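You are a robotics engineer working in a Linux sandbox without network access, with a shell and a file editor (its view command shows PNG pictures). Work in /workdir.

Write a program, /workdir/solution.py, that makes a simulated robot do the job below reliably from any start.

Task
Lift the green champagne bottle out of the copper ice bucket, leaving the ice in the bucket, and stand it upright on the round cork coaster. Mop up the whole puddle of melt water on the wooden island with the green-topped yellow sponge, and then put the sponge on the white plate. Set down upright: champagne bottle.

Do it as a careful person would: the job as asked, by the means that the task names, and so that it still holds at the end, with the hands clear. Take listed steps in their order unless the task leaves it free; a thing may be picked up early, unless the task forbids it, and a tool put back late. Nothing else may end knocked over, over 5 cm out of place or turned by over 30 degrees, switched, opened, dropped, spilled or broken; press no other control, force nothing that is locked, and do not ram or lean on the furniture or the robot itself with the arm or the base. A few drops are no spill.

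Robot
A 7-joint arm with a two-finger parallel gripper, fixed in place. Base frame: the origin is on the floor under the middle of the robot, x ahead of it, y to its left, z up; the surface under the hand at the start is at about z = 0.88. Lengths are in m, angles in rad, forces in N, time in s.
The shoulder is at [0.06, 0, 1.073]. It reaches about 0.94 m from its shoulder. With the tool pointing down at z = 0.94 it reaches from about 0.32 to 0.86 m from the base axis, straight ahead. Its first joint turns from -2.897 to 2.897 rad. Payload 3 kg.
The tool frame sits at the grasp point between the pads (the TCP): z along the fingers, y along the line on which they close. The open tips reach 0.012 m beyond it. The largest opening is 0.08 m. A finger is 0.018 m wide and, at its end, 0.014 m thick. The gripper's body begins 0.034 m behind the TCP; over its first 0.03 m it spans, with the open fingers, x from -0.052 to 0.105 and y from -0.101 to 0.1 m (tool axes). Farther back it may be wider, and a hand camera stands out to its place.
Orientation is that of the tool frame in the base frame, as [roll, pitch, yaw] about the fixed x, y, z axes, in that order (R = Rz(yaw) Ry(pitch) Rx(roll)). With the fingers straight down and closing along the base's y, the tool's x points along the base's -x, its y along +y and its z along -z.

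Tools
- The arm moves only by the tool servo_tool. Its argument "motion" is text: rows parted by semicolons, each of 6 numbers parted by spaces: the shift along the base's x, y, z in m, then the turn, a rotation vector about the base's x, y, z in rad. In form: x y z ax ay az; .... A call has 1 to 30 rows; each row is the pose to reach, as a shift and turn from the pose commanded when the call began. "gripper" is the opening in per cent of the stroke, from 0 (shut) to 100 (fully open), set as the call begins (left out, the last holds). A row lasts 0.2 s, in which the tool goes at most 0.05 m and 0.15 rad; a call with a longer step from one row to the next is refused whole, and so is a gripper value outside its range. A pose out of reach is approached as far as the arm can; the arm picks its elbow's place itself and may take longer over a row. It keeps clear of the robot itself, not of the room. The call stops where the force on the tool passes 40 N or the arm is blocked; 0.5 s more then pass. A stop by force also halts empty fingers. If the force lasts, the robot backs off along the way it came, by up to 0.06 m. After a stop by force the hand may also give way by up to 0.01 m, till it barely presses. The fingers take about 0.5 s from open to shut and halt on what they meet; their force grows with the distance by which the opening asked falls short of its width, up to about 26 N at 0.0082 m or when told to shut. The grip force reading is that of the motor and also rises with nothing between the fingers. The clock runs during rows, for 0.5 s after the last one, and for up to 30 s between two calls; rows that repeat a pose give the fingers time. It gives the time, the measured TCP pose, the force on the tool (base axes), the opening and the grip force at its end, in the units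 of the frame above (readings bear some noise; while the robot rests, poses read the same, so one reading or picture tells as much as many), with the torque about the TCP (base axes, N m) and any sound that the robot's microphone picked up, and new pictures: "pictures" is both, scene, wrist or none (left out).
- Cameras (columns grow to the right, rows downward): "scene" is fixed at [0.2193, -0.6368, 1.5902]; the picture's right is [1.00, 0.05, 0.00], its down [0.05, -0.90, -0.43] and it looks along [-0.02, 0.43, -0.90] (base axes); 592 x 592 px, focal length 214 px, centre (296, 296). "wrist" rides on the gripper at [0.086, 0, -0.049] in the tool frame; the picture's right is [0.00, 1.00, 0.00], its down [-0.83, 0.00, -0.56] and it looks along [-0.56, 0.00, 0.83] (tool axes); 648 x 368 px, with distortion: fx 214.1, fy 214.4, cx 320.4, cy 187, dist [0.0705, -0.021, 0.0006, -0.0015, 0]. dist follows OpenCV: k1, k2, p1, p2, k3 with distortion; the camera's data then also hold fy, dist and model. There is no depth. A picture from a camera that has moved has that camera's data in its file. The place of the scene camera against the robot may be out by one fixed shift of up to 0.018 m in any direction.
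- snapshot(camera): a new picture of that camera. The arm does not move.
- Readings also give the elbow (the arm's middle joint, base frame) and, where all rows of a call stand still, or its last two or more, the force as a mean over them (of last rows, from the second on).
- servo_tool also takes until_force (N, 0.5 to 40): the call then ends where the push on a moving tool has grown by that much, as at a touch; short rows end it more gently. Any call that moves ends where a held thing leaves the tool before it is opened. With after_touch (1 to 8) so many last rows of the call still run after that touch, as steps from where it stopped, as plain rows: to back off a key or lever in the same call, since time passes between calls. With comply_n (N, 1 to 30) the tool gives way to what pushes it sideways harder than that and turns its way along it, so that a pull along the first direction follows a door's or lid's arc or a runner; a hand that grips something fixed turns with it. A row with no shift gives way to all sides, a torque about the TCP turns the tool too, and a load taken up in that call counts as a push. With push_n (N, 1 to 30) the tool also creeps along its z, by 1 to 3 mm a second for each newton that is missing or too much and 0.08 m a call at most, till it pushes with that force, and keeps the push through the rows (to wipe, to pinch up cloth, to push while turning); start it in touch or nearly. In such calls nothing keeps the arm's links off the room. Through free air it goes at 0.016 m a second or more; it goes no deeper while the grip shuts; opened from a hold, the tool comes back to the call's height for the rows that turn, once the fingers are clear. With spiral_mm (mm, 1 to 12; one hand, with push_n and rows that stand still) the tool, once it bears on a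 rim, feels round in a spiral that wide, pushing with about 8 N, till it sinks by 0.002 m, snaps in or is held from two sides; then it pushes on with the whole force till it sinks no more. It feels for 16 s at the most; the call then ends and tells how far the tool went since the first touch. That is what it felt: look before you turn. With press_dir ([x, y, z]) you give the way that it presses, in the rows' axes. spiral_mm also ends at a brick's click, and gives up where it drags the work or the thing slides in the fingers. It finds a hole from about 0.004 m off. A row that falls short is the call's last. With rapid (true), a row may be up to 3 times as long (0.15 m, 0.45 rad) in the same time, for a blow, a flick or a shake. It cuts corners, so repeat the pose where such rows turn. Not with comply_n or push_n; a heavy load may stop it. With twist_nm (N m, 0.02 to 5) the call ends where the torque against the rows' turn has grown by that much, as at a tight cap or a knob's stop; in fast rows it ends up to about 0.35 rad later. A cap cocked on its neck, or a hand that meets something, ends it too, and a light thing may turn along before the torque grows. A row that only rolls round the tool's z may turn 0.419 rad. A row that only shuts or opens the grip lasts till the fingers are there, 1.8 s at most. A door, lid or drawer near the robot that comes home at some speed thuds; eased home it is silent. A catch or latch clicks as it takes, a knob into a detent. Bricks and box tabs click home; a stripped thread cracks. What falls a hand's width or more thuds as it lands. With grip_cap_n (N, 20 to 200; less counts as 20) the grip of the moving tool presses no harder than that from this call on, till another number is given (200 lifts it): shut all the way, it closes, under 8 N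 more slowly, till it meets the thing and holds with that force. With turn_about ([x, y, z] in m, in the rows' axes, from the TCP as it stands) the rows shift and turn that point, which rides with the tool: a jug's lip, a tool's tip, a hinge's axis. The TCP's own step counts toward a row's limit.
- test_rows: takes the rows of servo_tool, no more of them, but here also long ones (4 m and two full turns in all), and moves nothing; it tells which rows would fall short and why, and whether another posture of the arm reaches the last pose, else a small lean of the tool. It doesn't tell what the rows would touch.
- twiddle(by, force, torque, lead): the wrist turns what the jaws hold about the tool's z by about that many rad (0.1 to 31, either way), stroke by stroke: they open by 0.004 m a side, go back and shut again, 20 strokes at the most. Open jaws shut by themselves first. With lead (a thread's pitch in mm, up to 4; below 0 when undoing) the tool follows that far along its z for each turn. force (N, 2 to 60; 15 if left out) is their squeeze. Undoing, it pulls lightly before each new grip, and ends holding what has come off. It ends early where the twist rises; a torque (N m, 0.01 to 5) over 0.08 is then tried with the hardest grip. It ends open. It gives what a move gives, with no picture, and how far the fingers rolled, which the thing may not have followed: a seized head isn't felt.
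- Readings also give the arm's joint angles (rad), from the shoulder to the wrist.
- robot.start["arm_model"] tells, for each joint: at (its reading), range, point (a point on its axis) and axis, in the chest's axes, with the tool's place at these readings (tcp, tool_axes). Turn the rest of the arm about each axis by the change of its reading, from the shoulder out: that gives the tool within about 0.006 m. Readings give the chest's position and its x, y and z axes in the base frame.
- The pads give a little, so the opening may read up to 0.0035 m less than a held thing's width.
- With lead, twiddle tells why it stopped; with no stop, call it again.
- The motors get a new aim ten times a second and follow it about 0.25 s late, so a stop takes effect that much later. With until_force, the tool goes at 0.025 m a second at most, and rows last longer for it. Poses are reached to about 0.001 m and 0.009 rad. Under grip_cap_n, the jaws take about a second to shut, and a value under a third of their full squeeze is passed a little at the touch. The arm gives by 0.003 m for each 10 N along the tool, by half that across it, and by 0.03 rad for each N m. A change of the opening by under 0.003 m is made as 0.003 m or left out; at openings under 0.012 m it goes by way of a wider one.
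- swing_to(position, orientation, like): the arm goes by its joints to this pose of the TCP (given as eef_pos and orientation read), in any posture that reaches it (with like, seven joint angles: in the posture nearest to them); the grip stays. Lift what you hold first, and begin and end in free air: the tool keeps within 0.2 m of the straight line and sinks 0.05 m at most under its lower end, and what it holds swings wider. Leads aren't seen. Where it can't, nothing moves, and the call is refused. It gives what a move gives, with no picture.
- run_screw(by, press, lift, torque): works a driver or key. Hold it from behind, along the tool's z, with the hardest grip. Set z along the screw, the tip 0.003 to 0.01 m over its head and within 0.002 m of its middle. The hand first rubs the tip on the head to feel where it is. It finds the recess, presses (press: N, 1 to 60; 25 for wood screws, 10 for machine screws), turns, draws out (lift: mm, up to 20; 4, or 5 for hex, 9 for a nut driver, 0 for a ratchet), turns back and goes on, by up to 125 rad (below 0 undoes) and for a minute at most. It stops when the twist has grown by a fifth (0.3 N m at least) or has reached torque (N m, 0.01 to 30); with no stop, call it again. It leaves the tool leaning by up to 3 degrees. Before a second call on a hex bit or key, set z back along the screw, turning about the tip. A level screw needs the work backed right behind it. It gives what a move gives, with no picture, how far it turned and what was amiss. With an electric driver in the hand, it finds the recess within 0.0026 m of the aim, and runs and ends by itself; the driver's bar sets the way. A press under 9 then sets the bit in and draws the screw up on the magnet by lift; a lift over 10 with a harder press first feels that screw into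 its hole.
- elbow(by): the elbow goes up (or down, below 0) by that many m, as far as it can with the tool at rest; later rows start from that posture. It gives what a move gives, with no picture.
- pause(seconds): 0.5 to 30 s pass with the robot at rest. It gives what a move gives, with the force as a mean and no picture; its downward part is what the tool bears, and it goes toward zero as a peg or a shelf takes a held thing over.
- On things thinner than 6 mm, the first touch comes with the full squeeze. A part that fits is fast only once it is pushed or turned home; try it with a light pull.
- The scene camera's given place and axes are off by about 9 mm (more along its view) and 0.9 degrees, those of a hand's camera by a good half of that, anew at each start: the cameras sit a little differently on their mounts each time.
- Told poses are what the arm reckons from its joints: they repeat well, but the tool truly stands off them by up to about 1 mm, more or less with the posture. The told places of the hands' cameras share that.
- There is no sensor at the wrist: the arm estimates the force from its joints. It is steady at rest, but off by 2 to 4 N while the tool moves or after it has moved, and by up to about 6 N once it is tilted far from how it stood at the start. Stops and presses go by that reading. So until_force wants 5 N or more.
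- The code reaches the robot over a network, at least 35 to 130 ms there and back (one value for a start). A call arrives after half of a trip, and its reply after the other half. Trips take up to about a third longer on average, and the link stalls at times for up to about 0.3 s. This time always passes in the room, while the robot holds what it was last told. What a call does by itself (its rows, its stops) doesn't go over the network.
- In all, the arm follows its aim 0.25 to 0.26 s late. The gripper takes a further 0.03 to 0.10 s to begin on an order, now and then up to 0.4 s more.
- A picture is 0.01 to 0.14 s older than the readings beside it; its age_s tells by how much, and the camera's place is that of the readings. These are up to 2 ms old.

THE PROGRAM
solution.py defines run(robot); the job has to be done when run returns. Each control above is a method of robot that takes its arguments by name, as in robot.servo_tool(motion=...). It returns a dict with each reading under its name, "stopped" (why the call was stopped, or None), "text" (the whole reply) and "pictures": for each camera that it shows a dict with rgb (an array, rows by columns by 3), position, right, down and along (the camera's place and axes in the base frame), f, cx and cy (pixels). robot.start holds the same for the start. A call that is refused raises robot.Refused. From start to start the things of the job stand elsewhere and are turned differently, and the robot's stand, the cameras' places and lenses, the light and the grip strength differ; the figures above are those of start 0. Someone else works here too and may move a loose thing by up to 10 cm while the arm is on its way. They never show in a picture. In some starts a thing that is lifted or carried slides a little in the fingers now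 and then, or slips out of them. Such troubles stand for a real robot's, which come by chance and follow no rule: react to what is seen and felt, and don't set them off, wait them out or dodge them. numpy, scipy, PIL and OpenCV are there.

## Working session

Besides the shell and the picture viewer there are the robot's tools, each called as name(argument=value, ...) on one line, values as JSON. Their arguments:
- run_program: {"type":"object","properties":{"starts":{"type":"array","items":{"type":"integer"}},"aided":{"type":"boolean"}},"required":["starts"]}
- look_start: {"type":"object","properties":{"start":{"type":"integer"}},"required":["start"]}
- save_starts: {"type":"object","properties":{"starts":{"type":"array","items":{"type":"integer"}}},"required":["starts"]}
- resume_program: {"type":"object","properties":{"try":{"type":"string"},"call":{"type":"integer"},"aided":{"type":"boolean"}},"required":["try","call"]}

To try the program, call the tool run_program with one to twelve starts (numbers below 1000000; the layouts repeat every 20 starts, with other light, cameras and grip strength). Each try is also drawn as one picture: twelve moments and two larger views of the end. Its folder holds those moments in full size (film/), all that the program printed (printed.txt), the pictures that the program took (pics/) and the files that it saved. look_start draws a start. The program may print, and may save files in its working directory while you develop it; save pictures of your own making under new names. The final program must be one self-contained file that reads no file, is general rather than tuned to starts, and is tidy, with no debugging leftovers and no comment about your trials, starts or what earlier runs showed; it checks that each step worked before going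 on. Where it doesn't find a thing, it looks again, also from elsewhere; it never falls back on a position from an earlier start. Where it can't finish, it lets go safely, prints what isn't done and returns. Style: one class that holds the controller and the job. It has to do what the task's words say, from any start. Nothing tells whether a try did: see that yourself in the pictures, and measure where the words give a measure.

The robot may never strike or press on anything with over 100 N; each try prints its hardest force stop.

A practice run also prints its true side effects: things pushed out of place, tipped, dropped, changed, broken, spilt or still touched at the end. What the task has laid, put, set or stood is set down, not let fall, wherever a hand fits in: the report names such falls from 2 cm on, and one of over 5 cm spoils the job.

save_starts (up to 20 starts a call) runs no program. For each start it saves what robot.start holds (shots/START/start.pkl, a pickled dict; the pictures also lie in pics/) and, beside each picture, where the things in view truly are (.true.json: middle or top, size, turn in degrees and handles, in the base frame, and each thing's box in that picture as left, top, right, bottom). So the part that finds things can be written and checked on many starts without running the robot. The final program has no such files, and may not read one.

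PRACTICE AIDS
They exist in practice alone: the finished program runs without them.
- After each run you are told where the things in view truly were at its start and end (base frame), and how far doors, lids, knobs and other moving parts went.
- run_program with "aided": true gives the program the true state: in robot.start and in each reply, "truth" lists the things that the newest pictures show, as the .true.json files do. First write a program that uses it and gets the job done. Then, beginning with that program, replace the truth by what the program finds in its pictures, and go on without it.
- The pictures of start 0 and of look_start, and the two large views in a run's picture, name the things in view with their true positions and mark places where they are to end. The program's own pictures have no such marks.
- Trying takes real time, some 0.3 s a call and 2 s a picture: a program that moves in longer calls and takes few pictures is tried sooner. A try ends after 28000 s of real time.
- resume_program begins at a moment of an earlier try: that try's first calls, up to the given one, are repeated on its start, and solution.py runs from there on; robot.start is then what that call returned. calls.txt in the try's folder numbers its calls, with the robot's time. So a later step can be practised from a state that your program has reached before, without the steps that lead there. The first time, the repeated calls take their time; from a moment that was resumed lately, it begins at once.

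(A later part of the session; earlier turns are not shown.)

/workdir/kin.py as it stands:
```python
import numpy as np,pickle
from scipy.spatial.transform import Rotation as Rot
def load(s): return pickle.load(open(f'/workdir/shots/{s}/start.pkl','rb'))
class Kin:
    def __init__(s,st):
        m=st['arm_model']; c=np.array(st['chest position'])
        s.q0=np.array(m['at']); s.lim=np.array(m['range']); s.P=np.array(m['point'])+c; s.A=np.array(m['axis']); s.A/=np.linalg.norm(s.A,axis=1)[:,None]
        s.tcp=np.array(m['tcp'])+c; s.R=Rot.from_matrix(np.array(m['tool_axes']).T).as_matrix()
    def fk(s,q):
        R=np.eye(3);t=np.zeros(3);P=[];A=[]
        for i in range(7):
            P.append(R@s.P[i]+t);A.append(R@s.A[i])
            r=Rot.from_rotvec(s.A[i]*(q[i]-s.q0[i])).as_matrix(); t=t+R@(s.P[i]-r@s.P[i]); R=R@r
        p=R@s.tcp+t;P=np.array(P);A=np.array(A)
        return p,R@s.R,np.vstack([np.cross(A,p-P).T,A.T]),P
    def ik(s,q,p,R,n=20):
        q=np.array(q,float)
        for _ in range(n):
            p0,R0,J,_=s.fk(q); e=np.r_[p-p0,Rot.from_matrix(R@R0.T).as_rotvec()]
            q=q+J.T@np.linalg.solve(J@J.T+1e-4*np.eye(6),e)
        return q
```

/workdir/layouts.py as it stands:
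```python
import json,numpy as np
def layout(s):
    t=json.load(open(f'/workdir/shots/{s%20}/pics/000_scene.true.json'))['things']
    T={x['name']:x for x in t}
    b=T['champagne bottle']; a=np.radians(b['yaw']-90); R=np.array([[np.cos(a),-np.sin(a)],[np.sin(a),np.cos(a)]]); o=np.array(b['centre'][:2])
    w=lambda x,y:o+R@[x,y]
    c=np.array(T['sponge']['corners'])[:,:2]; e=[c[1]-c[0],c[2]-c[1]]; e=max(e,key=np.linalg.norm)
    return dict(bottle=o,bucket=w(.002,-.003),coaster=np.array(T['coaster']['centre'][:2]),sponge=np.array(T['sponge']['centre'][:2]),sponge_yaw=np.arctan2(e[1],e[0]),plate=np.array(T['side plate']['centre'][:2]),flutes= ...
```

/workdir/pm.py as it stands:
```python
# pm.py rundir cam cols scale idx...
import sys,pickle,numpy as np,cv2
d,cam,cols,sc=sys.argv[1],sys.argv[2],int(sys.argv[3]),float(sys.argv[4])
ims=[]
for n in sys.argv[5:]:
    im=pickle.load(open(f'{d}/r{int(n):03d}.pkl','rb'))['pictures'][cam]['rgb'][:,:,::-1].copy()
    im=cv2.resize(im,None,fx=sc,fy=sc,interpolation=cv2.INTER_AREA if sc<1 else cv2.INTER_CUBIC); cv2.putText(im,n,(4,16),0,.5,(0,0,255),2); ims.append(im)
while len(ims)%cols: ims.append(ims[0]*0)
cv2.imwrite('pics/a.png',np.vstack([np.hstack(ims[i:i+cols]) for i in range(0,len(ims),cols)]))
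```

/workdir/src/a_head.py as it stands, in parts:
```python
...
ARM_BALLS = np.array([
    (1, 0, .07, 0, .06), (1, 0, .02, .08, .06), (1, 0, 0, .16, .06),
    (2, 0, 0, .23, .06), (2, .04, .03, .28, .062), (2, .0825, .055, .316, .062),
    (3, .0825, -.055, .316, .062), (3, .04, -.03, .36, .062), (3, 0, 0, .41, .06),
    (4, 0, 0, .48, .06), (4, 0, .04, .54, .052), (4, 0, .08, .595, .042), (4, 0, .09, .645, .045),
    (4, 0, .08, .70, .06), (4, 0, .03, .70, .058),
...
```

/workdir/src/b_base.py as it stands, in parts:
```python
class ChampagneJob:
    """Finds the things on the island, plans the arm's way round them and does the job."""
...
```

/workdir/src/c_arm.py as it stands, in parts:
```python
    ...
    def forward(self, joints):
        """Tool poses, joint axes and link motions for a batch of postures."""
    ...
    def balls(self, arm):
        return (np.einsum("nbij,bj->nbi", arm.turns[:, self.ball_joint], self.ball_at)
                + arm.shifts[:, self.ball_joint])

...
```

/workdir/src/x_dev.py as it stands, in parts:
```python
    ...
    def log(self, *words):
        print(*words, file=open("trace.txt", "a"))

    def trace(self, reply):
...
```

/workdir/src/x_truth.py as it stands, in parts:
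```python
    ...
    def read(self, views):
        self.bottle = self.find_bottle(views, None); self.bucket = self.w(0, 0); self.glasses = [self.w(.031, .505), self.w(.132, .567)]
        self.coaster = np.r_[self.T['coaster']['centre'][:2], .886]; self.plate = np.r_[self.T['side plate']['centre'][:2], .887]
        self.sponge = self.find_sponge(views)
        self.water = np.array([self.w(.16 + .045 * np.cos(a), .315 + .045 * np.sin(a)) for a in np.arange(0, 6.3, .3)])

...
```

View /workdir/runs/016_start6/film.png

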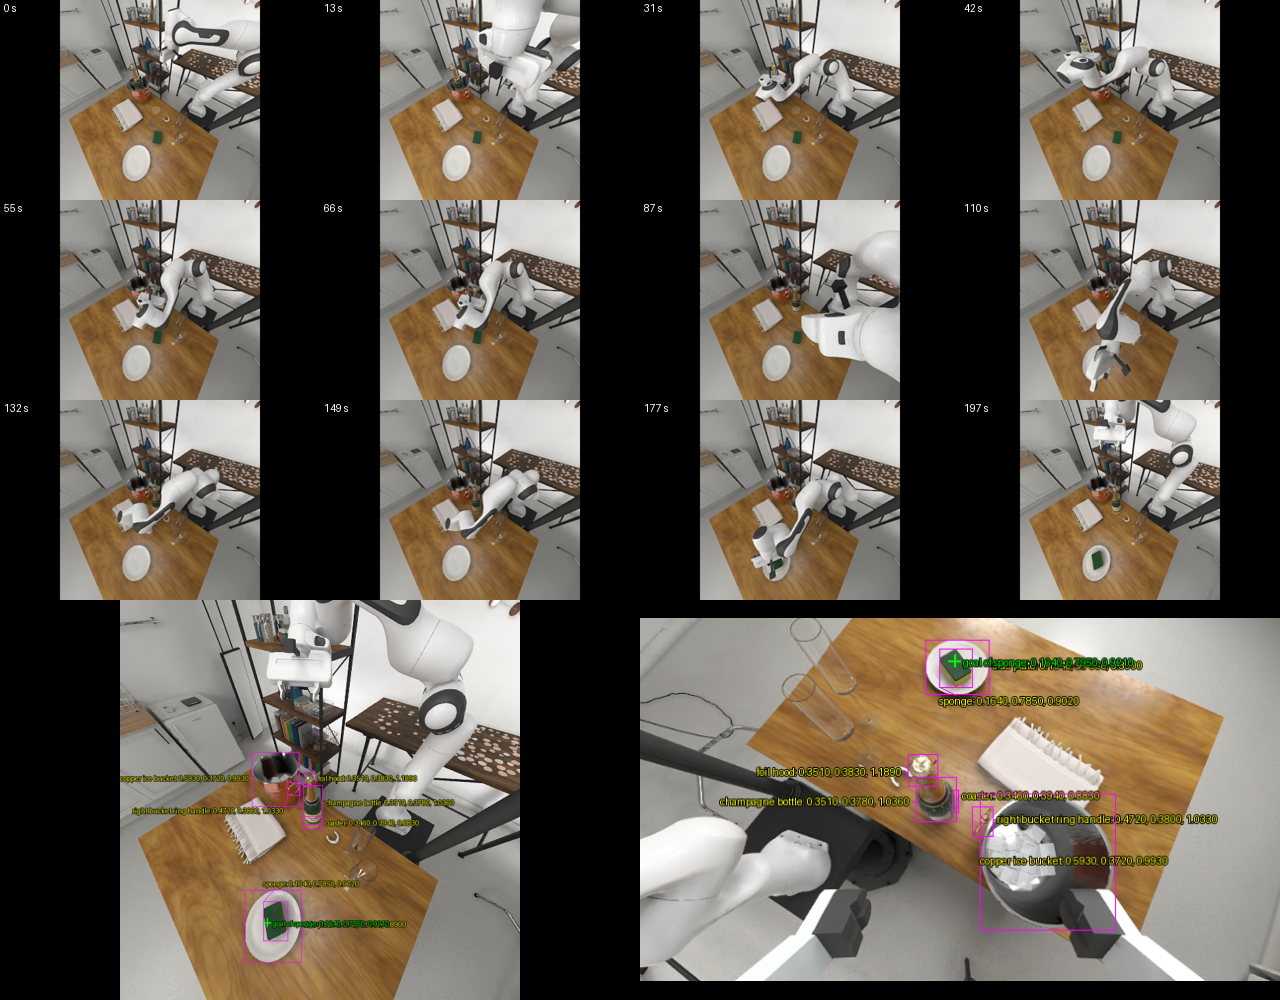

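```bash
cd /workdir; cat > tr.sh <<'E'
#!/bin/bash
grep -vE "ice cube|wire|cork |cutter|handle|towel" $1/trace.txt | sed 's/cpu=//; s/<enter//; s/move_bottle/mb/; s/take_sponge/ts/' | cut -c1-${2:-175}
E
chmod +x tr.sh; ./tr.sh runs/016_start6 | sed -n '/\[44\]/,$p' | grep -v "look<" | head -64; ./tr.sh runs/016_start13 | grep -E "truth champagne bottle|enter|rooms|stopped"
cat > env.py <<'E'
import time,sys,pickle,glob,os
from kin import load
from layouts import layout
exec(''.join(open(f'/workdir/src/{n}.py').read() for n in ['a_head','b_base','c_arm','d_see','e_find','f_job'] if os.path.exists(f'/workdir/src/{n}.py'))+'    def trace(self,r): pass\n    def log(self,*a): VERB and print(*a)\n')
VERB=False
np.set_printoptions(precision=3,suppress=True,linewidth=190)
E
python - <<'E'
from env import *
j=ChampagneJob(SimpleNamespace(start=load(6))); print(j.limits.T)
q=np.array([[.563,.674,.976,1.693,1.54,.106,-.293],[.788,.5,.644,1.769,1.47,.424,.395]]+[[0,0,0,1.5,0,a,b] for a in (.3,.6,.9,1.5) for b in (0,1.57,-1.57,-3.1)])
c=j.balls(j.forward(q)); h=np.arange(len(j.ball_joint))>=len(ARM_BALLS); f=(j.ball_joint==4)|(j.ball_joint==3)
d=np.linalg.norm(c[:,h,None]-c[:,None,f],axis=-1)-j.ball_radius[h][:,None]-j.ball_radius[f]; print(d.min((1,2)))
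E
```

```text
rooms [ 0.006  0.013  0.002  0.004 -0.001  0.001]
enter 0.014 [-0.495  0.    -0.117] [ 0.44  0.73  1.16  1.78  2.54 -0.54 -0.42]
  [45] t=103.4 20 swing<ts p=[-0.191 0.5294 1.2999] F=[2.4 0.4 1.2] w=0.08 g=0.0 q=[0.97 0.58 1.61 1.27 -0.69 1.86 -1.17] room=0.051  
  [46] t=105.2 20 swing<ts p=[-0.2672 0.5635 1.3218] F=[-1.1 0.4 -1.3] w=0.08 g=0.0 q=[0.85 0.64 1.52 1.39 0.09 1.28 -0.97] room=0.121  
  [47] t=107.0 20 swing<ts p=[-0.1593 0.7075 1.337] F=[-4.1 1.2 -1.7] w=0.08 g=0.0 q=[0.71 0.68 1.41 1.52 0.9 0.67 -0.78] room=0.120  
  [48] t=109.6 20 swing<ts p=[0.0673 0.7611 1.1616] F=[-3.0 1.8 -2.1] w=0.08 g=0.0 q=[0.59 0.68 1.25 1.65 1.73 0.09 -0.58] room=0.052  
  [49] t=111.4 20 swing<ts p=[0.1563 0.5818 0.9639] F=[-1.7 2.6 0.6] w=0.08 g=0.1 q=[0.43 0.74 1.19 1.8 2.49 -0.54 -0.37] room=0.013  
  [51] t=114.5 20 glide<ts p=[0.1559 0.5818 0.9044] F=[-1.6 1.3 1.2] w=0.08 g=0.1 q=[0.5 0.78 1.08 1.83 2.42 -0.44 -0.33] room=0.014  
  [53] t=117.1 20 grip<ts p=[0.1558 0.5818 0.9049] F=[-1.7 1.9 2.8] w=0.0394 g=7.4 q=[0.5 0.78 1.08 1.83 2.42 -0.44 -0.33] room=0.013  
  [54] t=118.4 20 glide<ts p=[0.1559 0.5822 0.9636] F=[-1.1 0.7 -1.5] w=0.0391 g=6.9 q=[0.42 0.76 1.21 1.79 2.46 -0.55 -0.35] room=0.013  
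      truth sponge [0.157, 0.583, 0.953] None
enter 0.094 [-1.556  0.216  0.22 ] [ 0.85  0.5   0.52  1.5  -0.3   1.42 -0.18]
enter 0.038 [-2.08] [ 1.36  0.58 -0.25  1.5   0.16  1.68  0.01]
  [56] t=125.2 25 swing<run p=[0.2289 0.6786 0.9937] F=[-2.1 0.0 -0.9] w=0.0394 g=6.6 q=[0.55 0.61 0.97 1.83 1.85 -0.07 -0.02] room=0.057  
  [57] t=127.1 25 swing<run p=[0.2032 0.711 1.0479] F=[-1.7 1.1 -1.6] w=0.0391 g=7.0 q=[0.67 0.46 0.75 1.86 1.28 0.4 0.28] room=0.072  
  [58] t=128.9 25 swing<run p=[0.1956 0.6756 1.019] F=[-2.0 2.2 -1.0] w=0.0391 g=6.4 q=[0.94 0.47 0.31 1.69 0.78 1.03 0.16] room=0.075  
  [59] t=130.5 25 swing<run p=[0.268 0.5417 1.0184] F=[-0.3 1.1 -0.6] w=0.0391 g=7.0 q=[1.23 0.47 -0.13 1.52 0.27 1.67 0.04] room=0.063  
  [60] t=132.3 25 swing<run p=[0.276 0.5296 0.9623] F=[-0.1 -0.3 -1.2] w=0.0391 g=7.0 q=[1.39 0.59 -0.29 1.5 0.18 1.68 0.0] room=0.067  
  [61] t=134.6 25 glide<run p=[0.2743 0.5304 0.9034] F=[1.7 1.1 4.7] w=0.0394 g=7.5 q=[1.38 0.65 -0.26 1.55 0.18 1.56 -0.01] room=0.055  
  [62] t=136.4 25 glide<run p=[0.2462 0.546 0.9015] F=[5.4 -1.2 4.0] w=0.0394 g=7.1 q=[1.4 0.67 -0.24 1.52 0.21 1.57 0.04] room=0.047  
  [63] t=138.7 25 glide<run p=[0.2741 0.5297 0.9611] F=[1.4 2.3 -2.2] w=0.0391 g=6.5 q=[1.39 0.58 -0.28 1.51 0.18 1.68 0.01] room=0.066  
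enter 0.102 [-2.065  0.266  0.22 ] [ 1.36  0.56 -0.26  1.35  0.15  1.51  0.01]
  [64] t=140.0 25 swing<peek p=[0.3162 0.6041 1.0298] F=[0.5 0.7 0.0] w=0.0391 g=6.6 q=[1.37 0.57 -0.28 1.34 0.16 1.52 0.0] room=0.101  
      truth sponge [0.316, 0.607, 1.019] None
enter 0.038 [-2.078] [ 1.38  0.58 -0.28  1.5   0.17  1.68  0.  ]
  [66] t=142.9 26 swing<run p=[0.2757 0.5296 0.962] F=[0.9 2.2 -0.7] w=0.0391 g=6.8 q=[1.39 0.58 -0.29 1.51 0.18 1.67 -0.0] room=0.066  
  [67] t=145.3 26 glide<run p=[0.2751 0.5307 0.9036] F=[2.0 -0.6 5.0] w=0.0394 g=7.5 q=[1.38 0.66 -0.26 1.54 0.19 1.57 -0.01] room=0.057  
  [68] t=147.0 26 glide<run p=[0.2458 0.5459 0.9016] F=[4.0 -0.5 3.3] w=0.0394 g=7.2 q=[1.4 0.66 -0.24 1.53 0.2 1.57 0.04] room=0.046  
  [69] t=148.6 26 glide<run p=[0.2409 0.5277 0.9024] F=[3.2 4.1 3.0] w=0.0394 g=6.6 q=[1.41 0.6 -0.24 1.63 0.2 1.52 0.04] room=0.039  
  [70] t=150.7 26 glide<run p=[0.2876 0.4991 0.9025] F=[-3.3 3.6 4.9] w=0.0394 g=7.9 q=[1.37 0.59 -0.29 1.66 0.18 1.52 -0.05] room=0.038  
  [71] t=152.3 26 glide<run p=[0.3054 0.5119 0.9018] F=[-2.7 -2.3 4.5] w=0.0394 g=7.8 q=[1.35 0.65 -0.29 1.56 0.17 1.56 -0.06] room=0.037  
  [72] t=153.8 26 glide<run p=[0.3108 0.5326 0.9014] F=[0.0 -2.8 3.8] w=0.0394 g=6.7 q=[1.33 0.72 -0.28 1.44 0.18 1.61 -0.05] room=0.048  
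  [73] t=156.0 26 glide<run p=[0.2615 0.5612 0.9018] F=[4.6 0.1 2.6] w=0.0394 g=6.9 q=[1.37 0.73 -0.23 1.41 0.2 1.61 0.03] room=0.050  
  [74] t=157.5 26 glide<run p=[0.2445 0.5475 0.9022] F=[3.9 3.1 2.8] w=0.0394 g=7.0 q=[1.4 0.66 -0.23 1.52 0.2 1.57 0.04] room=0.046  
  [75] t=159.3 26 glide<run p=[0.2733 0.5312 0.9025] F=[-2.2 4.4 4.3] w=0.0394 g=7.7 q=[1.39 0.66 -0.28 1.55 0.2 1.56 -0.01] room=0.054  
  [76] t=161.4 26 glide<run p=[0.2764 0.5281 0.9607] F=[1.3 0.7 -2.7] w=0.0391 g=6.1 q=[1.38 0.59 -0.28 1.5 0.17 1.69 0.01] room=0.066  
enter 0.101 [-2.101  0.266  0.22 ] [ 1.4   0.57 -0.33  1.35  0.19  1.52  0.02]
  [77] t=162.7 27 swing<peek p=[0.3174 0.6028 1.0301] F=[1.7 0.2 -1.9] w=0.0391 g=6.7 q=[1.41 0.57 -0.35 1.35 0.2 1.52 0.01] room=0.102  
      truth sponge [0.319, 0.606, 1.02] None
enter 0.046 [ 2.634e+00 -1.230e-01 -7.900e-02 -9.000e-03 -1.000e-03] [0.99 0.87 0.56 1.25 0.02 0.9  1.81]
  [79] t=167.1 28 swing<run p=[0.2716 0.6646 1.0117] F=[1.4 -0.5 0.1] w=0.0391 g=6.6 q=[1.24 0.53 -0.01 1.47 0.15 1.17 0.79] room=0.093  
  [80] t=168.9 28 swing<run p=[0.1746 0.7608 1.0021] F=[-0.7 -0.6 -0.7] w=0.0391 g=6.7 q=[1.07 0.75 0.43 1.25 0.04 1.06 1.59] room=0.069  
  [81] t=169.9 28 swing<run p=[0.1616 0.7865 0.9685] F=[-1.1 0.5 0.0] w=0.0391 g=6.7 q=[1.01 0.86 0.54 1.25 0.05 0.9 1.8] room=0.052  
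      truth sponge [0.163, 0.787, 0.957] None
  [83] t=173.0 28 glide<run p=[0.1618 0.7857 0.9177] F=[-0.6 1.7 1.1] w=0.0391 g=6.4 q=[1.02 0.92 0.52 1.28 0.05 0.81 1.76] room=0.046  
  [84] t=174.8 28 grip<run p=[0.1618 0.7857 0.9177] F=[-0.7 1.7 1.1] w=0.0701 g=0.1 q=[1.02 0.92 0.52 1.28 0.05 0.81 1.76] room=0.046  
  [85] t=176.7 28 glide<run p=[0.1618 0.786 0.9684] F=[-2.1 0.5 -1.8] w=0.0701 g=0.1 q=[1.02 0.86 0.52 1.24 0.06 0.91 1.8] room=0.052  
  [86] t=178.5 28 grip<run p=[0.1618 0.786 0.9684] F=[-2.1 0.4 -1.8] w=0.08 g=0.0 q=[1.02 0.86 0.52 1.24 0.06 0.91 1.8] room=0.052  
      truth sponge [0.164, 0.785, 0.902] None
enter 0.053 [ 0.     0.007 -0.006 -0.306] [ 1.23  0.69  1.78  1.05 -1.69  2.65 -1.23]
  [88] t=182.4 29 swing<survey p=[-0.0543 0.6655 1.1358] F=[2.4 2.1 0.4] w=0.08 g=0.0 q=[1.14 0.74 1.09 1.16 -0.77 1.76 0.27] room=0.044  
  [89] t=185.1 29 swing<survey p=[-0.0532 0.4935 1.4043] F=[3.6 1.2 0.4] w=0.08 g=0.2 q=[1.2 0.62 1.7 1.06 -1.57 2.59 -1.22] room=0.044  
enter 0.104 [-0.002  0.     0.001 -0.036] [1.07 0.03 0.13 1.1  0.   2.12 0.04]
  [91] t=188.5 29 swing<survey p=[0.0116 0.5075 1.351] F=[2.6 -0.1 1.2] w=0.08 g=0.1 q=[1.16 0.43 1.18 1.06 -1.04 2.43 -0.8] room=0.077  
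  [92] t=190.1 29 swing<survey p=[0.1154 0.4904 1.3491] F=[1.8 1.6 -0.8] w=0.08 g=0.0 q=[1.12 0.22 0.65 1.08 -0.52 2.28 -0.37] room=0.098  
  [93] t=191.7 29 swing<survey p=[0.228 0.4383 1.4117] F=[1.8 0.4 -0.2] w=0.08 g=0.1 q=[1.0 0.03 0.22 1.09 -0.0 2.12 0.04] room=0.104  
enter 0.092 [-0.001  0.001 -0.006  0.002] [ 0.15 -0.05  0.11  1.42  0.83  1.9   1.53]
  [95] t=194.5 29 swing<survey p=[0.3501 0.3851 1.392] F=[-1.5 0.9 -0.7] w=0.08 g=0.0 q=[0.74 -0.01 -0.0 1.26 0.41 2.01 0.79] room=0.123  
  [96] t=196.2 29 swing<survey p=[0.4706 0.2839 1.4041] F=[-2.6 0.6 -0.5] w=0.08 g=0.0 q=[0.17 -0.06 0.09 1.43 0.83 1.9 1.53] room=0.091  
      truth champagne bottle [0.59, 0.42, 1.12] 0
enter 0.091 [ 0.    -0.003 -0.     0.024] [ 0.73 -0.04 -0.43  1.38  0.81  1.93  1.54]
enter 0.097 [-0.005  0.003  0.002  0.016] [ 1.24  0.03  0.    1.09 -0.    2.12 -0.  ]
enter 0.041 [ 0.004  0.019 -0.011 -0.092] [ 1.02  0.66  1.89  1.26 -1.58  2.47 -1.31]
enter 0.033 [-0.717 -0.698] [ 0.66  0.56  0.66  1.46 -1.75  2.04 -1.2 ]
      truth champagne bottle [0.592, 0.419, 1.12] 0
      truth champagne bottle [0.593, 0.416, 1.143] 3
      truth champagne bottle [0.589, 0.42, 1.255] 1
      truth champagne bottle [0.311, 0.443, 1.255] 1
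      truth champagne bottle [0.312, 0.443, 1.048] 1
  [29] t=64.2 8 glide<mb p=[0.3152 0.4256 1.1503] F=[-2.0 -1.0 -10.3] w=0.0243 g=20.2 q=[0.83 0.78 0.77 1.24 -1.08 2.84 -0.53] room=0.041 stopped in row 12: the force on the t
      truth champagne bottle [0.312, 0.443, 1.036] 0
enter 0.096 [ 0.006 -0.002 -0.009  0.032] [ 0.19 -0.02  0.09  1.39  0.82  1.93  1.51]
      truth champagne bottle [0.311, 0.443, 1.036] 0
enter 0.121 [-0.    -0.009 -0.01  -0.005] [ 1.13 -0.04  0.09  1.22  0.    2.06 -0.  ]
enter 0.042 [ 0.007  0.015 -0.009 -0.174] [ 1.08  0.66  1.84  1.2  -1.58  2.52 -1.27]
rooms [0.007 0.012 0.006 0.006 0.    0.006]
enter 0.022 [-1.     0.1   -0.005] [ 1.42  0.8  -0.32  1.33  0.89  0.67  1.99]
  [55] t=119.8 23 grip<ts p=[0.3391 0.7709 0.905] F=[0.4 0.5 3.1] w=0.0371 g=7.5 q=[1.37 0.88 -0.23 1.32 0.92 0.58 1.93] room=0.021 stopped in row 1: the held thing left the t
enter 0.068 [-2.353  0.208  0.22 ] [ 1.51  0.68 -0.55  1.23  0.39  1.53  0.19]
enter 0.011 [-2.316] [ 1.55  0.81 -0.61  1.25  0.52  1.82  0.11]
enter 0.071 [3.942 0.237 0.22 ] [ 1.61  0.8  -0.78  1.14  0.56  1.63  0.11]
enter 0.012 [-2.32] [ 1.56  0.81 -0.61  1.25  0.52  1.82  0.11]
enter 0.069 [3.953 0.224 0.22 ] [ 1.58  0.75 -0.68  1.17  0.48  1.59  0.13]
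enter 0.023 [-3.818e+00  6.700e-02 -1.920e-01 -3.000e-02  1.000e-03] [ 1.11  1.21  0.71  0.77 -0.14  0.81  1.94]
enter 0.048 [-0.01   0.034 -0.004 -0.017] [ 1.11  0.7   1.88  1.21 -1.68  2.45 -1.4 ]
enter 0.114 [-0.002 -0.009 -0.002 -0.009] [ 0.54 -0.02  0.67  1.17  0.01  2.09 -0.  ]
enter 0.095 [-0.006  0.004 -0.004  0.007] [-0.5  -0.08  0.74  1.42  0.88  1.94  1.51]
[[-2.862 -1.728 -2.862  0.47  -2.862 -0.576 -3.648]
 [ 2.862  1.728  2.862  3.037  2.862  3.124  2.077]]
[0.029 0.038 0.04  0.017 0.017 0.044 0.04  0.017 0.017 0.044 0.04  0.017 0.017 0.044 0.04  0.017 0.017 0.044]
```

```bash
cd /workdir; ./tr.sh runs/016_start13 400 | sed 's/q=\[[^]]*\]//' | sed -n '/\[17\]/,/\[34\]/p;/\[54\]/,/\[58\]/p'; python pm.py runs/016_start6 wrist 3 .8 3 6 11 14 50 55 65 78 82 39 41 44
```

```text
  [17] t=32.8 8 glide<mb p=[0.6017 0.41 1.1941] F=[-1.6 -0.9 1.9] w=0.08 g=0.1  room=-0.016  
  [18] t=34.7 8 grip<mb p=[0.6018 0.4099 1.1942] F=[0.8 -0.6 2.4] w=0.0349 g=20.3  room=-0.015  
  [19] t=35.5 8 look<mb p=[0.6018 0.4099 1.1942] F=[0.8 -0.6 2.4] w=0.0349 g=20.3  room=0.034  
      truth champagne bottle [0.592, 0.419, 1.12] 0
  [20] t=39.4 8 glide<mb p=[0.6023 0.409 1.2193] F=[0.1 -2.3 -15.5] w=0.033 g=19.8  room=0.058  
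  [21] t=40.2 8 look<mb p=[0.6024 0.409 1.2189] F=[0.2 -2.3 -15.5] w=0.033 g=20.3  room=0.058  
      truth champagne bottle [0.593, 0.416, 1.143] 3
  [22] t=44.9 8 glide<mb p=[0.6018 0.4098 1.3686] F=[0.2 -2.2 -17.0] w=0.0259 g=20.2  room=0.129  
  [23] t=45.8 8 look<mb p=[0.6018 0.4098 1.3686] F=[-1.0 -2.1 -15.7] w=0.0243 g=19.7  room=0.129  
      truth champagne bottle [0.589, 0.42, 1.255] 1
  [24] t=52.3 8 glide<mb p=[0.3249 0.4256 1.3697] F=[-1.7 -0.2 -15.6] w=0.0243 g=20.1  room=0.047  
  [25] t=53.5 8 glide<mb p=[0.3151 0.4262 1.369] F=[-1.5 -1.4 -15.6] w=0.0243 g=20.2  room=0.043  
  [26] t=54.2 8 look<mb p=[0.3152 0.4263 1.3688] F=[-1.5 -1.7 -15.7] w=0.0243 g=20.0  room=0.043  
      truth champagne bottle [0.311, 0.443, 1.255] 1
  [27] t=60.4 8 glide<mb p=[0.3155 0.4265 1.162] F=[-1.7 -1.1 -15.8] w=0.0243 g=20.1  room=0.042  
  [28] t=61.2 8 look<mb p=[0.3156 0.4265 1.162] F=[-1.9 -1.1 -15.7] w=0.0243 g=19.7  room=0.042  
      truth champagne bottle [0.312, 0.443, 1.048] 1
  [29] t=64.2 8 glide<mb p=[0.3152 0.4256 1.1503] F=[-2.0 -1.0 -10.3] w=0.0243 g=20.2  room=0.041 stopped in row 12: the force on the tool changed by as much as was asked; the commanded pose now lies on the row's line, as far along as the tool got {'stopped in row 12': "the force on the tool changed by as much as was asked; the commanded pose now lies on the
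  [30] t=65.4 8 glide<mb p=[0.3152 0.4256 1.1502] F=[-2.0 -1.0 -10.4] w=0.0243 g=20.1  room=0.041  
  [31] t=66.5 8 glide<mb p=[0.3151 0.4256 1.1502] F=[-2.7 -1.2 -5.6] w=0.0243 g=19.9  room=0.041  
  [32] t=67.7 8 glide<mb p=[0.3148 0.4255 1.1502] F=[-2.7 -1.1 -0.3] w=0.0243 g=20.2  room=0.041  
  [33] t=68.4 8 look<mb p=[0.3148 0.4255 1.1501] F=[-2.9 -1.3 0.4] w=0.0243 g=20.3  room=0.041  
      truth champagne bottle [0.312, 0.443, 1.036] 0
  [34] t=71.2 8 grip<mb p=[0.3148 0.4255 1.15] F=[-2.7 -0.3 -0.7] w=0.0794 g=0.2  room=0.041  
  [54] t=118.7 23 look<ts p=[0.339 0.7706 0.9045] F=[0.4 1.0 1.2] w=0.0794 g=0.1  room=0.020  
  [55] t=119.8 23 grip<ts p=[0.3391 0.7709 0.905] F=[0.4 0.5 3.1] w=0.0371 g=7.5  room=0.021 stopped in row 1: the held thing left the tool; the commanded pose is now the measured one {'stopped in row 1': 'the held thing left the tool; the commanded pose is now the measured one'}
  [56] t=121.2 23 glide<ts p=[0.3395 0.771 0.9635] F=[-0.2 0.2 0.2] w=0.0368 g=7.4  room=0.021  
  [57] t=122.0 23 look<ts p=[0.3395 0.771 0.9634] F=[-0.2 0.2 0.3] w=0.0368 g=7.4  room=0.021  
      truth sponge [0.339, 0.771, 0.952] None
enter 0.068 [-2.353  0.208  0.22 ] [ 1.51  0.68 -0.55  1.23  0.39  1.53  0.19]
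  [58] t=125.4 23 swing<peek p=[0.3283 0.6341 1.0341] F=[0.0 1.2 0.8] w=0.0365 g=7.2  room=0.067  
```

View /workdir/pics/a.png

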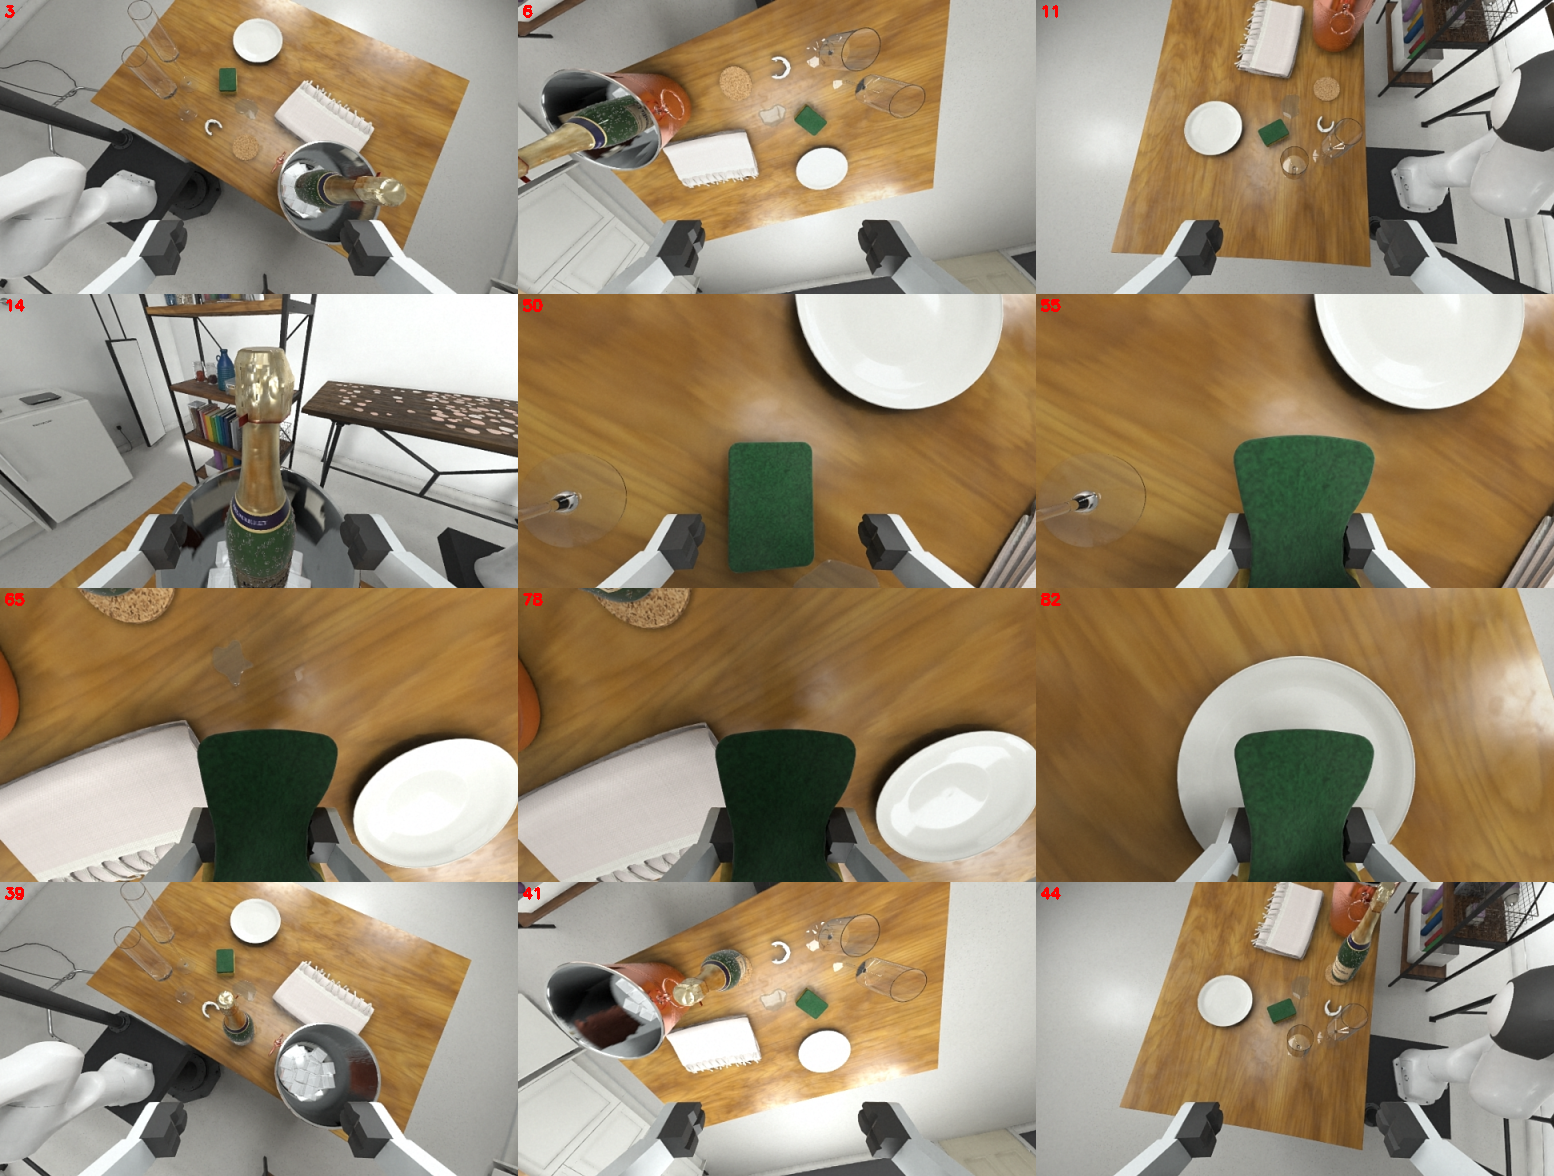

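```bash
cd /workdir; for r in runs/00[5-9]* runs/01[0-5]*; do echo "== $r: $(grep -E 'tilt, z|for tilt|for z|for .* in \(\(' $r/solution.py | grep -v HAND | grep -v 'for y' | head -2 | cut -c1-150 | tr -s ' ' | tr '\n' ' ')"; grep -v -E '^\s+\[|Gimbal|swing' $r/printed.txt | cut -c1-210 | head -9; grep -c pop $r/trace.txt 2>/dev/null; done 2>&1 | head -150
```

```text
== runs/005_start4: 
['stopped', 'text', 'time_s', 'eef_pos', 'orientation', 'ft_force', 'mean force', 'torque', 'gripper_width', 'grasp_force', 'joint angles', 'elbow', "joints allow a turn about the tool's z of", 'chest position'
1.2281 [-0.1, 0.6, 2.8] 0.0345 22.1   
1.229 [-0.2, 0.4, -6.7] 0.0343 22.1   [0.679, -0.085, 1.12]
1.2316 [-0.4, 0.3, -8.9] 0.0334 22.0   [0.679, -0.085, 1.12]
1.235 [-0.1, 0.1, -7.1] 0.0329 21.9   [0.679, -0.085, 1.12]
1.2378 [-0.1, 0.4, -7.7] 0.0324 21.8   [0.679, -0.084, 1.12]
1.2411 [0.0, -0.1, -7.9] 0.0322 22.2   [0.679, -0.084, 1.12]
== runs/006_start14: MAST_BALLS = np.array([(-.18, .17, z, .045) for z in np.arange(1.1, 1.5, .06)]  posts = [(*w(*f), .04, 1.166) for f in ((.031, .505), (.132, .567))] + [(*o, .117, 1.105), (*o, .135, 1.075)] 
21.6
1.2341 -8.1 0.0335   | 1.2342 -14.5 0.0335   | 1.2378 -12.0 0.0325   | 1.2388 -15.8 0.0325   | 1.2406 -16.5 0.0325   | 1.2456 -16.6 0.0325   | 1.2466 -16.5 0.0325   | 1.2493 -17.1 0.0322   | 1.2511 -16.3 0.0322
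1
== runs/006_start15: MAST_BALLS = np.array([(-.18, .17, z, .045) for z in np.arange(1.1, 1.5, .06)]  posts = [(*w(*f), .04, 1.166) for f in ((.031, .505), (.132, .567))] + [(*o, .117, 1.105), (*o, .135, 1.075)] 
23.8
1.2752 -8.3 0.0384   | 1.2763 -14.6 0.0384   | 1.2783 -16.2 0.0381   | 1.2801 -16.7 0.0378   | 1.2845 -17.4 0.0381   | 1.2863 -17.3 0.0381   | 1.2891 -17.1 0.0378   | 1.2907 -16.2 0.0378   | 1.2923 -16.3 0.0378
1
== runs/006_start4: MAST_BALLS = np.array([(-.18, .17, z, .045) for z in np.arange(1.1, 1.5, .06)]  posts = [(*w(*f), .04, 1.166) for f in ((.031, .505), (.132, .567))] + [(*o, .117, 1.105), (*o, .135, 1.075)] 
21.8
1.2335 -7.9 0.0338   | 1.2362 -8.4 0.0331   | 1.2373 -9.4 0.0327   | 1.24 -7.7 0.0322   | 1.2416 -10.4 0.0322   | 1.2423 -15.3 0.0322   | 1.2445 -15.8 0.0322   | 1.2467 -15.2 0.0322   | 1.2486 -14.8 0.0322   | 
1
== runs/007_start14: MAST_BALLS = np.array([(-.18, .17, z, .045) for z in np.arange(1.1, 1.5, .06)] 

d 0 [ 0.3 -2.  -0.3] [ 0.1 -1.6 -0.3] 0.0344 ([0.715, -0.12, 1.12], 0)
1.2265 -4.1 0.0344   | 1.2266 -13.2 0.0344   | 1.2296 -12.9 0.0335   | 1.2307 -15.4 0.0335   | ([0.716, -0.12, 1.12], 0)

d 0.008 [ 0.1 -3.   0.5] [ 0.4 -3.2  0.3] 0.0338 ([0.716, -0.12, 1.12], 0)
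1.2272 -7.8 0.0338   | 1.2278 -15.6 0.0338   | 1.2301 -16.5 0.0338   | 1.2319 -16.8 0.0338   | ([0.718, -0.118, 1.124], 1)

d 0.012 [ 0.  -2.  -1.6] [ 1.3 -0.7 -1.7] 0.0257 ([0.717, -0.119, 1.12], 0)
1.227 -6.4 0.0257   | 1.2273 -12.6 0.0257   | 1.2297 -14.6 0.0257   | 1.2339 -15.3 0.0257   | ([0.717, -0.119, 1.127], 0)
0
== runs/008_start14: MAST_BALLS = np.array([(-.18, .17, z, .045) for z in np.arange(1.1, 1.5, .06)]  for z in (1.228, 1.22, 1.212, 1.204): 
Traceback (most recent call last):
  File "solution.py", line 313, in run
    ChampagneJob(robot).run()
    ~~~~~~~~~~~~~~~~~~~~~~~^^
  File "solution.py", line 302, in run
0
== runs/009_start14: MAST_BALLS = np.array([(-.18, .17, z, .045) for z in np.arange(1.1, 1.5, .06)]  for z in (1.228, 1.22, 1.212, 1.204): 

z 1.228 [ 0.1 -3.1  0. ] [ 0.2 -1.8  1.6] 0.026 [ 0.7233 -0.1086  1.2282] ([0.716, -0.118, 1.273], 0)
[ 0.7242 -0.1092  1.2394] 0.026 ([0.717, -0.119, 1.284], 0)
0.01 [ 0.7238 -0.1091  1.2394] 0.0242  ([0.716, -0.12, 1.278], 1)
0.04 [ 0.7236 -0.1087  1.2391] 0.0242  ([0.716, -0.12, 1.278], 1)
[ 0.7236 -0.1088  1.2392] 0.0242 ([0.716, -0.12, 1.278], 1)

z 1.22 [-0.7 -2.8 -0.9] [ 0.6 -2.1 -0.5] 0.0276 [ 0.7226 -0.1098  1.2191] ([0.716, -0.119, 1.273], 0)
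[ 0.7235 -0.1107  1.2301] 0.0276 ([0.716, -0.121, 1.284], 1)
0
== runs/010_start14: MAST_BALLS = np.array([(-.18, .17, z, .045) for z in np.arange(1.1, 1.5, .06)]  posts = [(*w(*f), .04, 1.166) for f in ((.031, .505), (.132, .567))] + [(*o, .117, 1.105), (*o, .135, 1.075)] 
22.2 0.0291 0.244
0.0264 0.261
0.02 0.0242  0.0242  0.264 | 0.02 0.0242  0.0242  0.264 | 0.04 0.0242  0.0242  0.264 | 0.04 0.0242  0.0242  0.265 | 0.08 0.0242  0.0242  0.264 | 0.08 0.0242  0.0242  0.264 | 0.15 0.0242  0.0242  0.264 | 
0
== runs/010_start17: MAST_BALLS = np.array([(-.18, .17, z, .045) for z in np.arange(1.1, 1.5, .06)]  posts = [(*w(*f), .04, 1.166) for f in ((.031, .505), (.132, .567))] + [(*o, .117, 1.105), (*o, .135, 1.075)] 
26.8 0.029 0.245
0.0275 0.254
0.02 0.024  0.024  0.264 | 0.02 0.024  0.024  0.264 | 0.04 0.024  0.024  0.263 | 0.04 0.024  0.024  0.264 | 0.08 0.024  0.024  0.264 | 0.08 0.024  0.024  0.264 | 0.15 0.024  0.024  0.264 | 
0
== runs/010_start18: MAST_BALLS = np.array([(-.18, .17, z, .045) for z in np.arange(1.1, 1.5, .06)]  posts = [(*w(*f), .04, 1.166) for f in ((.031, .505), (.132, .567))] + [(*o, .117, 1.105), (*o, .135, 1.075)] 
25.7 0.029 0.245
0.0269 0.256
0.02 0.0242  0.0242  0.264 | 0.02 0.0242  0.0242  0.264 | 0.04 0.0242  0.0242  0.264 | 0.04 0.0242  0.0242  0.264 | 0.08 0.0242  0.0242  0.264 | 0.08 0.0242  0.0242  0.263 | 0.15 0.0242  0.0242  0.264 | 
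0
== runs/010_start2: MAST_BALLS = np.array([(-.18, .17, z, .045) for z in np.arange(1.1, 1.5, .06)]  posts = [(*w(*f), .04, 1.166) for f in ((.031, .505), (.132, .567))] + [(*o, .117, 1.105), (*o, .135, 1.075)] 
34.1 0.0293 0.244
0.0246 0.273
0.02 0.0246  0.0246  0.273 | 0.02 0.0246  0.0246  0.271 | 0.04 0.023  0.023  0.271 | 0.04 0.023  0.023  0.272 | 0.08 0.0218  0.0199  0.271 | 0.08 0.0199  0.0199  0.271 | 0.15 0.0199  0.0199  0.271 | 
1
== runs/010_start9: MAST_BALLS = np.array([(-.18, .17, z, .045) for z in np.arange(1.1, 1.5, .06)]  posts = [(*w(*f), .04, 1.166) for f in ((.031, .505), (.132, .567))] + [(*o, .117, 1.105), (*o, .135, 1.075)] 
21.1 0.0292 0.244
0.0292 0.244
0.02 0.024  0.024  0.264 | 0.02 0.024  0.024  0.264 | 0.04 0.024  0.024  0.264 | 0.04 0.024  0.024  0.264 | 0.08 0.024  0.024  0.264 | 0.08 0.024  0.024  0.264 | 0.15 0.024  0.024  0.264 | 
0
== runs/011_start2: MAST_BALLS = np.array([(-.18, .17, z, .045) for z in np.arange(1.1, 1.5, .06)]  for d, z in ((0, 1.222), (.007, 1.222), (-.005, 1.222), (.016, 1.214)): 

d 0 34.1 0.0351
1.2222 -8.5 0.0351  | 1.2227 -17.2 0.0351  | 1.2252 -15.2 0.0351  | 1.2272 -17.5 0.0351  | 1.2297 -16.8 0.0351  | 1.2314 -16.0 0.0351  | 0.979
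1.2221 1.1 0.0351  | 1.2221 5.0 0.0351  | 1.2221 9.3 0.0351  | 1.2222 17.0 0.0351  | 
d 0.007 33.8 0.0359
1.2131 -7.4 0.0359  | 1.2135 -15.8 0.0359  | 1.2158 -15.0 0.0359  | 1.2205 -15.5 0.0359  | 1.2219 -16.3 0.0359  | 1.2241 -14.9 0.0359  | 0.981
1.2131 8.0 0.0359  | 1.2131 12.3 0.0359  | 1.2132 16.7 0.0359  | 1.2132 20.8 0.0359  | 
d -0.005 34.2 0.0367
1.2102 -5.6 0.0367  | 1.211 -12.0 0.0367  | 1.2139 -14.7 0.0367  | 1.2157 -16.2 0.0367  | 1.2198 -16.8 0.0367  | 1.2223 -14.0 0.0367  | 0.981
0
== runs/012_start9: MAST_BALLS = np.array([(-.18, .17, z, .045) for z in np.arange(1.1, 1.5, .06)]  for d, z in ((0, 1.222), (.007, 1.222), (-.005, 1.222), (.016, 1.214)): 

d 0 21.0 0.035
1.2226 -7.6 0.035  | 1.2243 -10.7 0.0345  | 1.2253 -14.1 0.034  | 1.2277 -13.9 0.0337  | 1.2296 -13.1 0.0335  | 1.2316 -12.6 0.0332  | 0.97
1.2315 8.6 0.0332  | 1.2314 12.6 0.0332  | 1.2311 16.1 0.0332  | 1.2304 18.1 0.0333  | 
d 0.007 20.7 0.0355
1.2137 -7.3 0.0355  | 1.2142 -12.8 0.0355  | 1.2172 -14.1 0.035  | 1.221 -12.1 0.0347  | 1.2233 -12.6 0.0343  | 1.2247 -13.2 0.0342  | 0.97
1.2246 4.7 0.034  | 1.2248 8.8 0.034  | 1.2248 10.7 0.034  | 1.2244 14.7 0.0342  | 
d -0.005 21.4 0.0359
1.2113 -3.8 0.0359  | 1.2115 -12.9 0.0359  | 1.2146 -13.1 0.0355  | 1.2169 -11.9 0.0352  | 1.2192 -12.0 0.0348  | 1.2199 -12.0 0.0348  | 0.97
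0
== runs/013_start2: MAST_BALLS = np.array([(-.18, .17, z, .045) for z in np.arange(1.1, 1.5, .06)]  for d, z in ((0, 1.222), (.016, 1.204), (.016, 1.195))[0 if strong else 1:]: 

d 0 1.222 34.2 0.0347
1.233 1 0.0335  |1.242 -15 0.0335  |1.252 -16 0.0335  |1.262 -14 0.0335  |1.273 -17 0.0335  |1.283 -17 0.0335  |1.292 -15 0.0335  |1.302 -16 0.0335  |1.312 -14 0.0335  |1.322 -16 0.0335  |1.332 -15 0.0335  |1.3

d 0.016 1.204 33.7 0.0308
1.214 -20 0.0308  |1.224 -18 0.0316  |1.234 -19 0.03  |1.243 -20 0.0296  |1.254 -17 0.0293  |1.263 -19 0.0289  |1.273 -19 0.0289  |1.284 -18 0.0289  |1.294 -20 0.0289  |1.303 -18 0.0289  |1.314 -19 0.0289  |1.3

d 0.016 1.195 33.7 0.0331
1.204 -18 0.0331  |1.214 -18 0.0324  |1.225 -20 0.0324  |1.234 -18 0.0324  |1.245 -18 0.0324  |1.255 -19 0.0324  |1.265 -19 0.0324  |1.274 -19 0.0324  |1.285 -17 0.0324  |1.294 -16 0.0324  |1.305 -17 0.0324  |1
0
== runs/014_start9: MAST_BALLS = np.array([(-.18, .17, z, .045) for z in np.arange(1.1, 1.5, .06)]  for d, z in ((0, 1.222), (.016, 1.204), (.016, 1.195))[0 if strong else 1:]: 

d 0.016 1.204 21.4 0.0315
1.213 -16 0.0315  |1.224 -16 0.0299  |1.233 -15 0.0287  |1.243 -16 0.0262  |1.254 -15 0.0236 pop |1.26 -16 0.0231  |1.271 -18 0.0231  |1.281 -17 0.0231  |1.291 -17 0.023  |1.301 -16 0.023  |1.311 -17 0.023  |1.

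d 0.016 1.195 20.5 0.0333
1.202 -15 0.0328  |1.214 -17 0.0326  |1.225 -17 0.0326  |1.234 -17 0.0326  |1.244 -17 0.0326  |1.255 -16 0.0326  |1.264 -16 0.0326  |1.274 -17 0.0326  |1.284 -16 0.0326  |1.294 -16 0.0326  |1.304 -16 0.0326  |1
1
== runs/015_start14: MAST_BALLS = np.array([(-.18, .17, z, .045) for z in np.arange(1.1, 1.5, .06)]  posts = [(*w(*f), .04, 1.166) for f in ((.031, .505), (.132, .567))] + [(*o, .117, 1.105), (*o, .135, 1.075)] 
21.2 0.035 0.224
0.0332 0.226
0.02 0.0332  0.0332  0.226 | 0.04 0.0332  0.0332  0.226 | 0.08 0.0332  0.0332  0.226 | 0.15 0.0332  0.0332  0.226 | 0.2 0.0322  0.0322  0.232 | 
0
== runs/015_start17: MAST_BALLS = np.array([(-.18, .17, z, .045) for z in np.arange(1.1, 1.5, .06)]  posts = [(*w(*f), .04, 1.166) for f in ((.031, .505), (.132, .567))] + [(*o, .117, 1.105), (*o, .135, 1.075)] 
27.1 0.0345 0.225
0.033 0.226
0.02 0.033  0.033  0.226 | 0.04 0.033  0.033  0.226 | 0.08 0.033  0.033  0.226 | 0.15 0.033  0.033  0.226 | 0.2 0.033  0.033  0.226 | 
0
== runs/015_start9: MAST_BALLS = np.array([(-.18, .17, z, .045) for z in np.arange(1.1, 1.5, .06)]  posts = [(*w(*f), .04, 1.166) for f in ((.031, .505), (.132, .567))] + [(*o, .117, 1.105), (*o, .135, 1.075)] 
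21.4 0.0347 0.224
0.0332 0.225
0.02 0.0332  0.0332  0.225 | 0.04 0.0332  0.0332  0.226 | 0.08 0.0332  0.0332  0.226 | 0.15 0.0325  0.0309  0.242 | 0.2 0.0269  0.0248  0.261 | 
0
```

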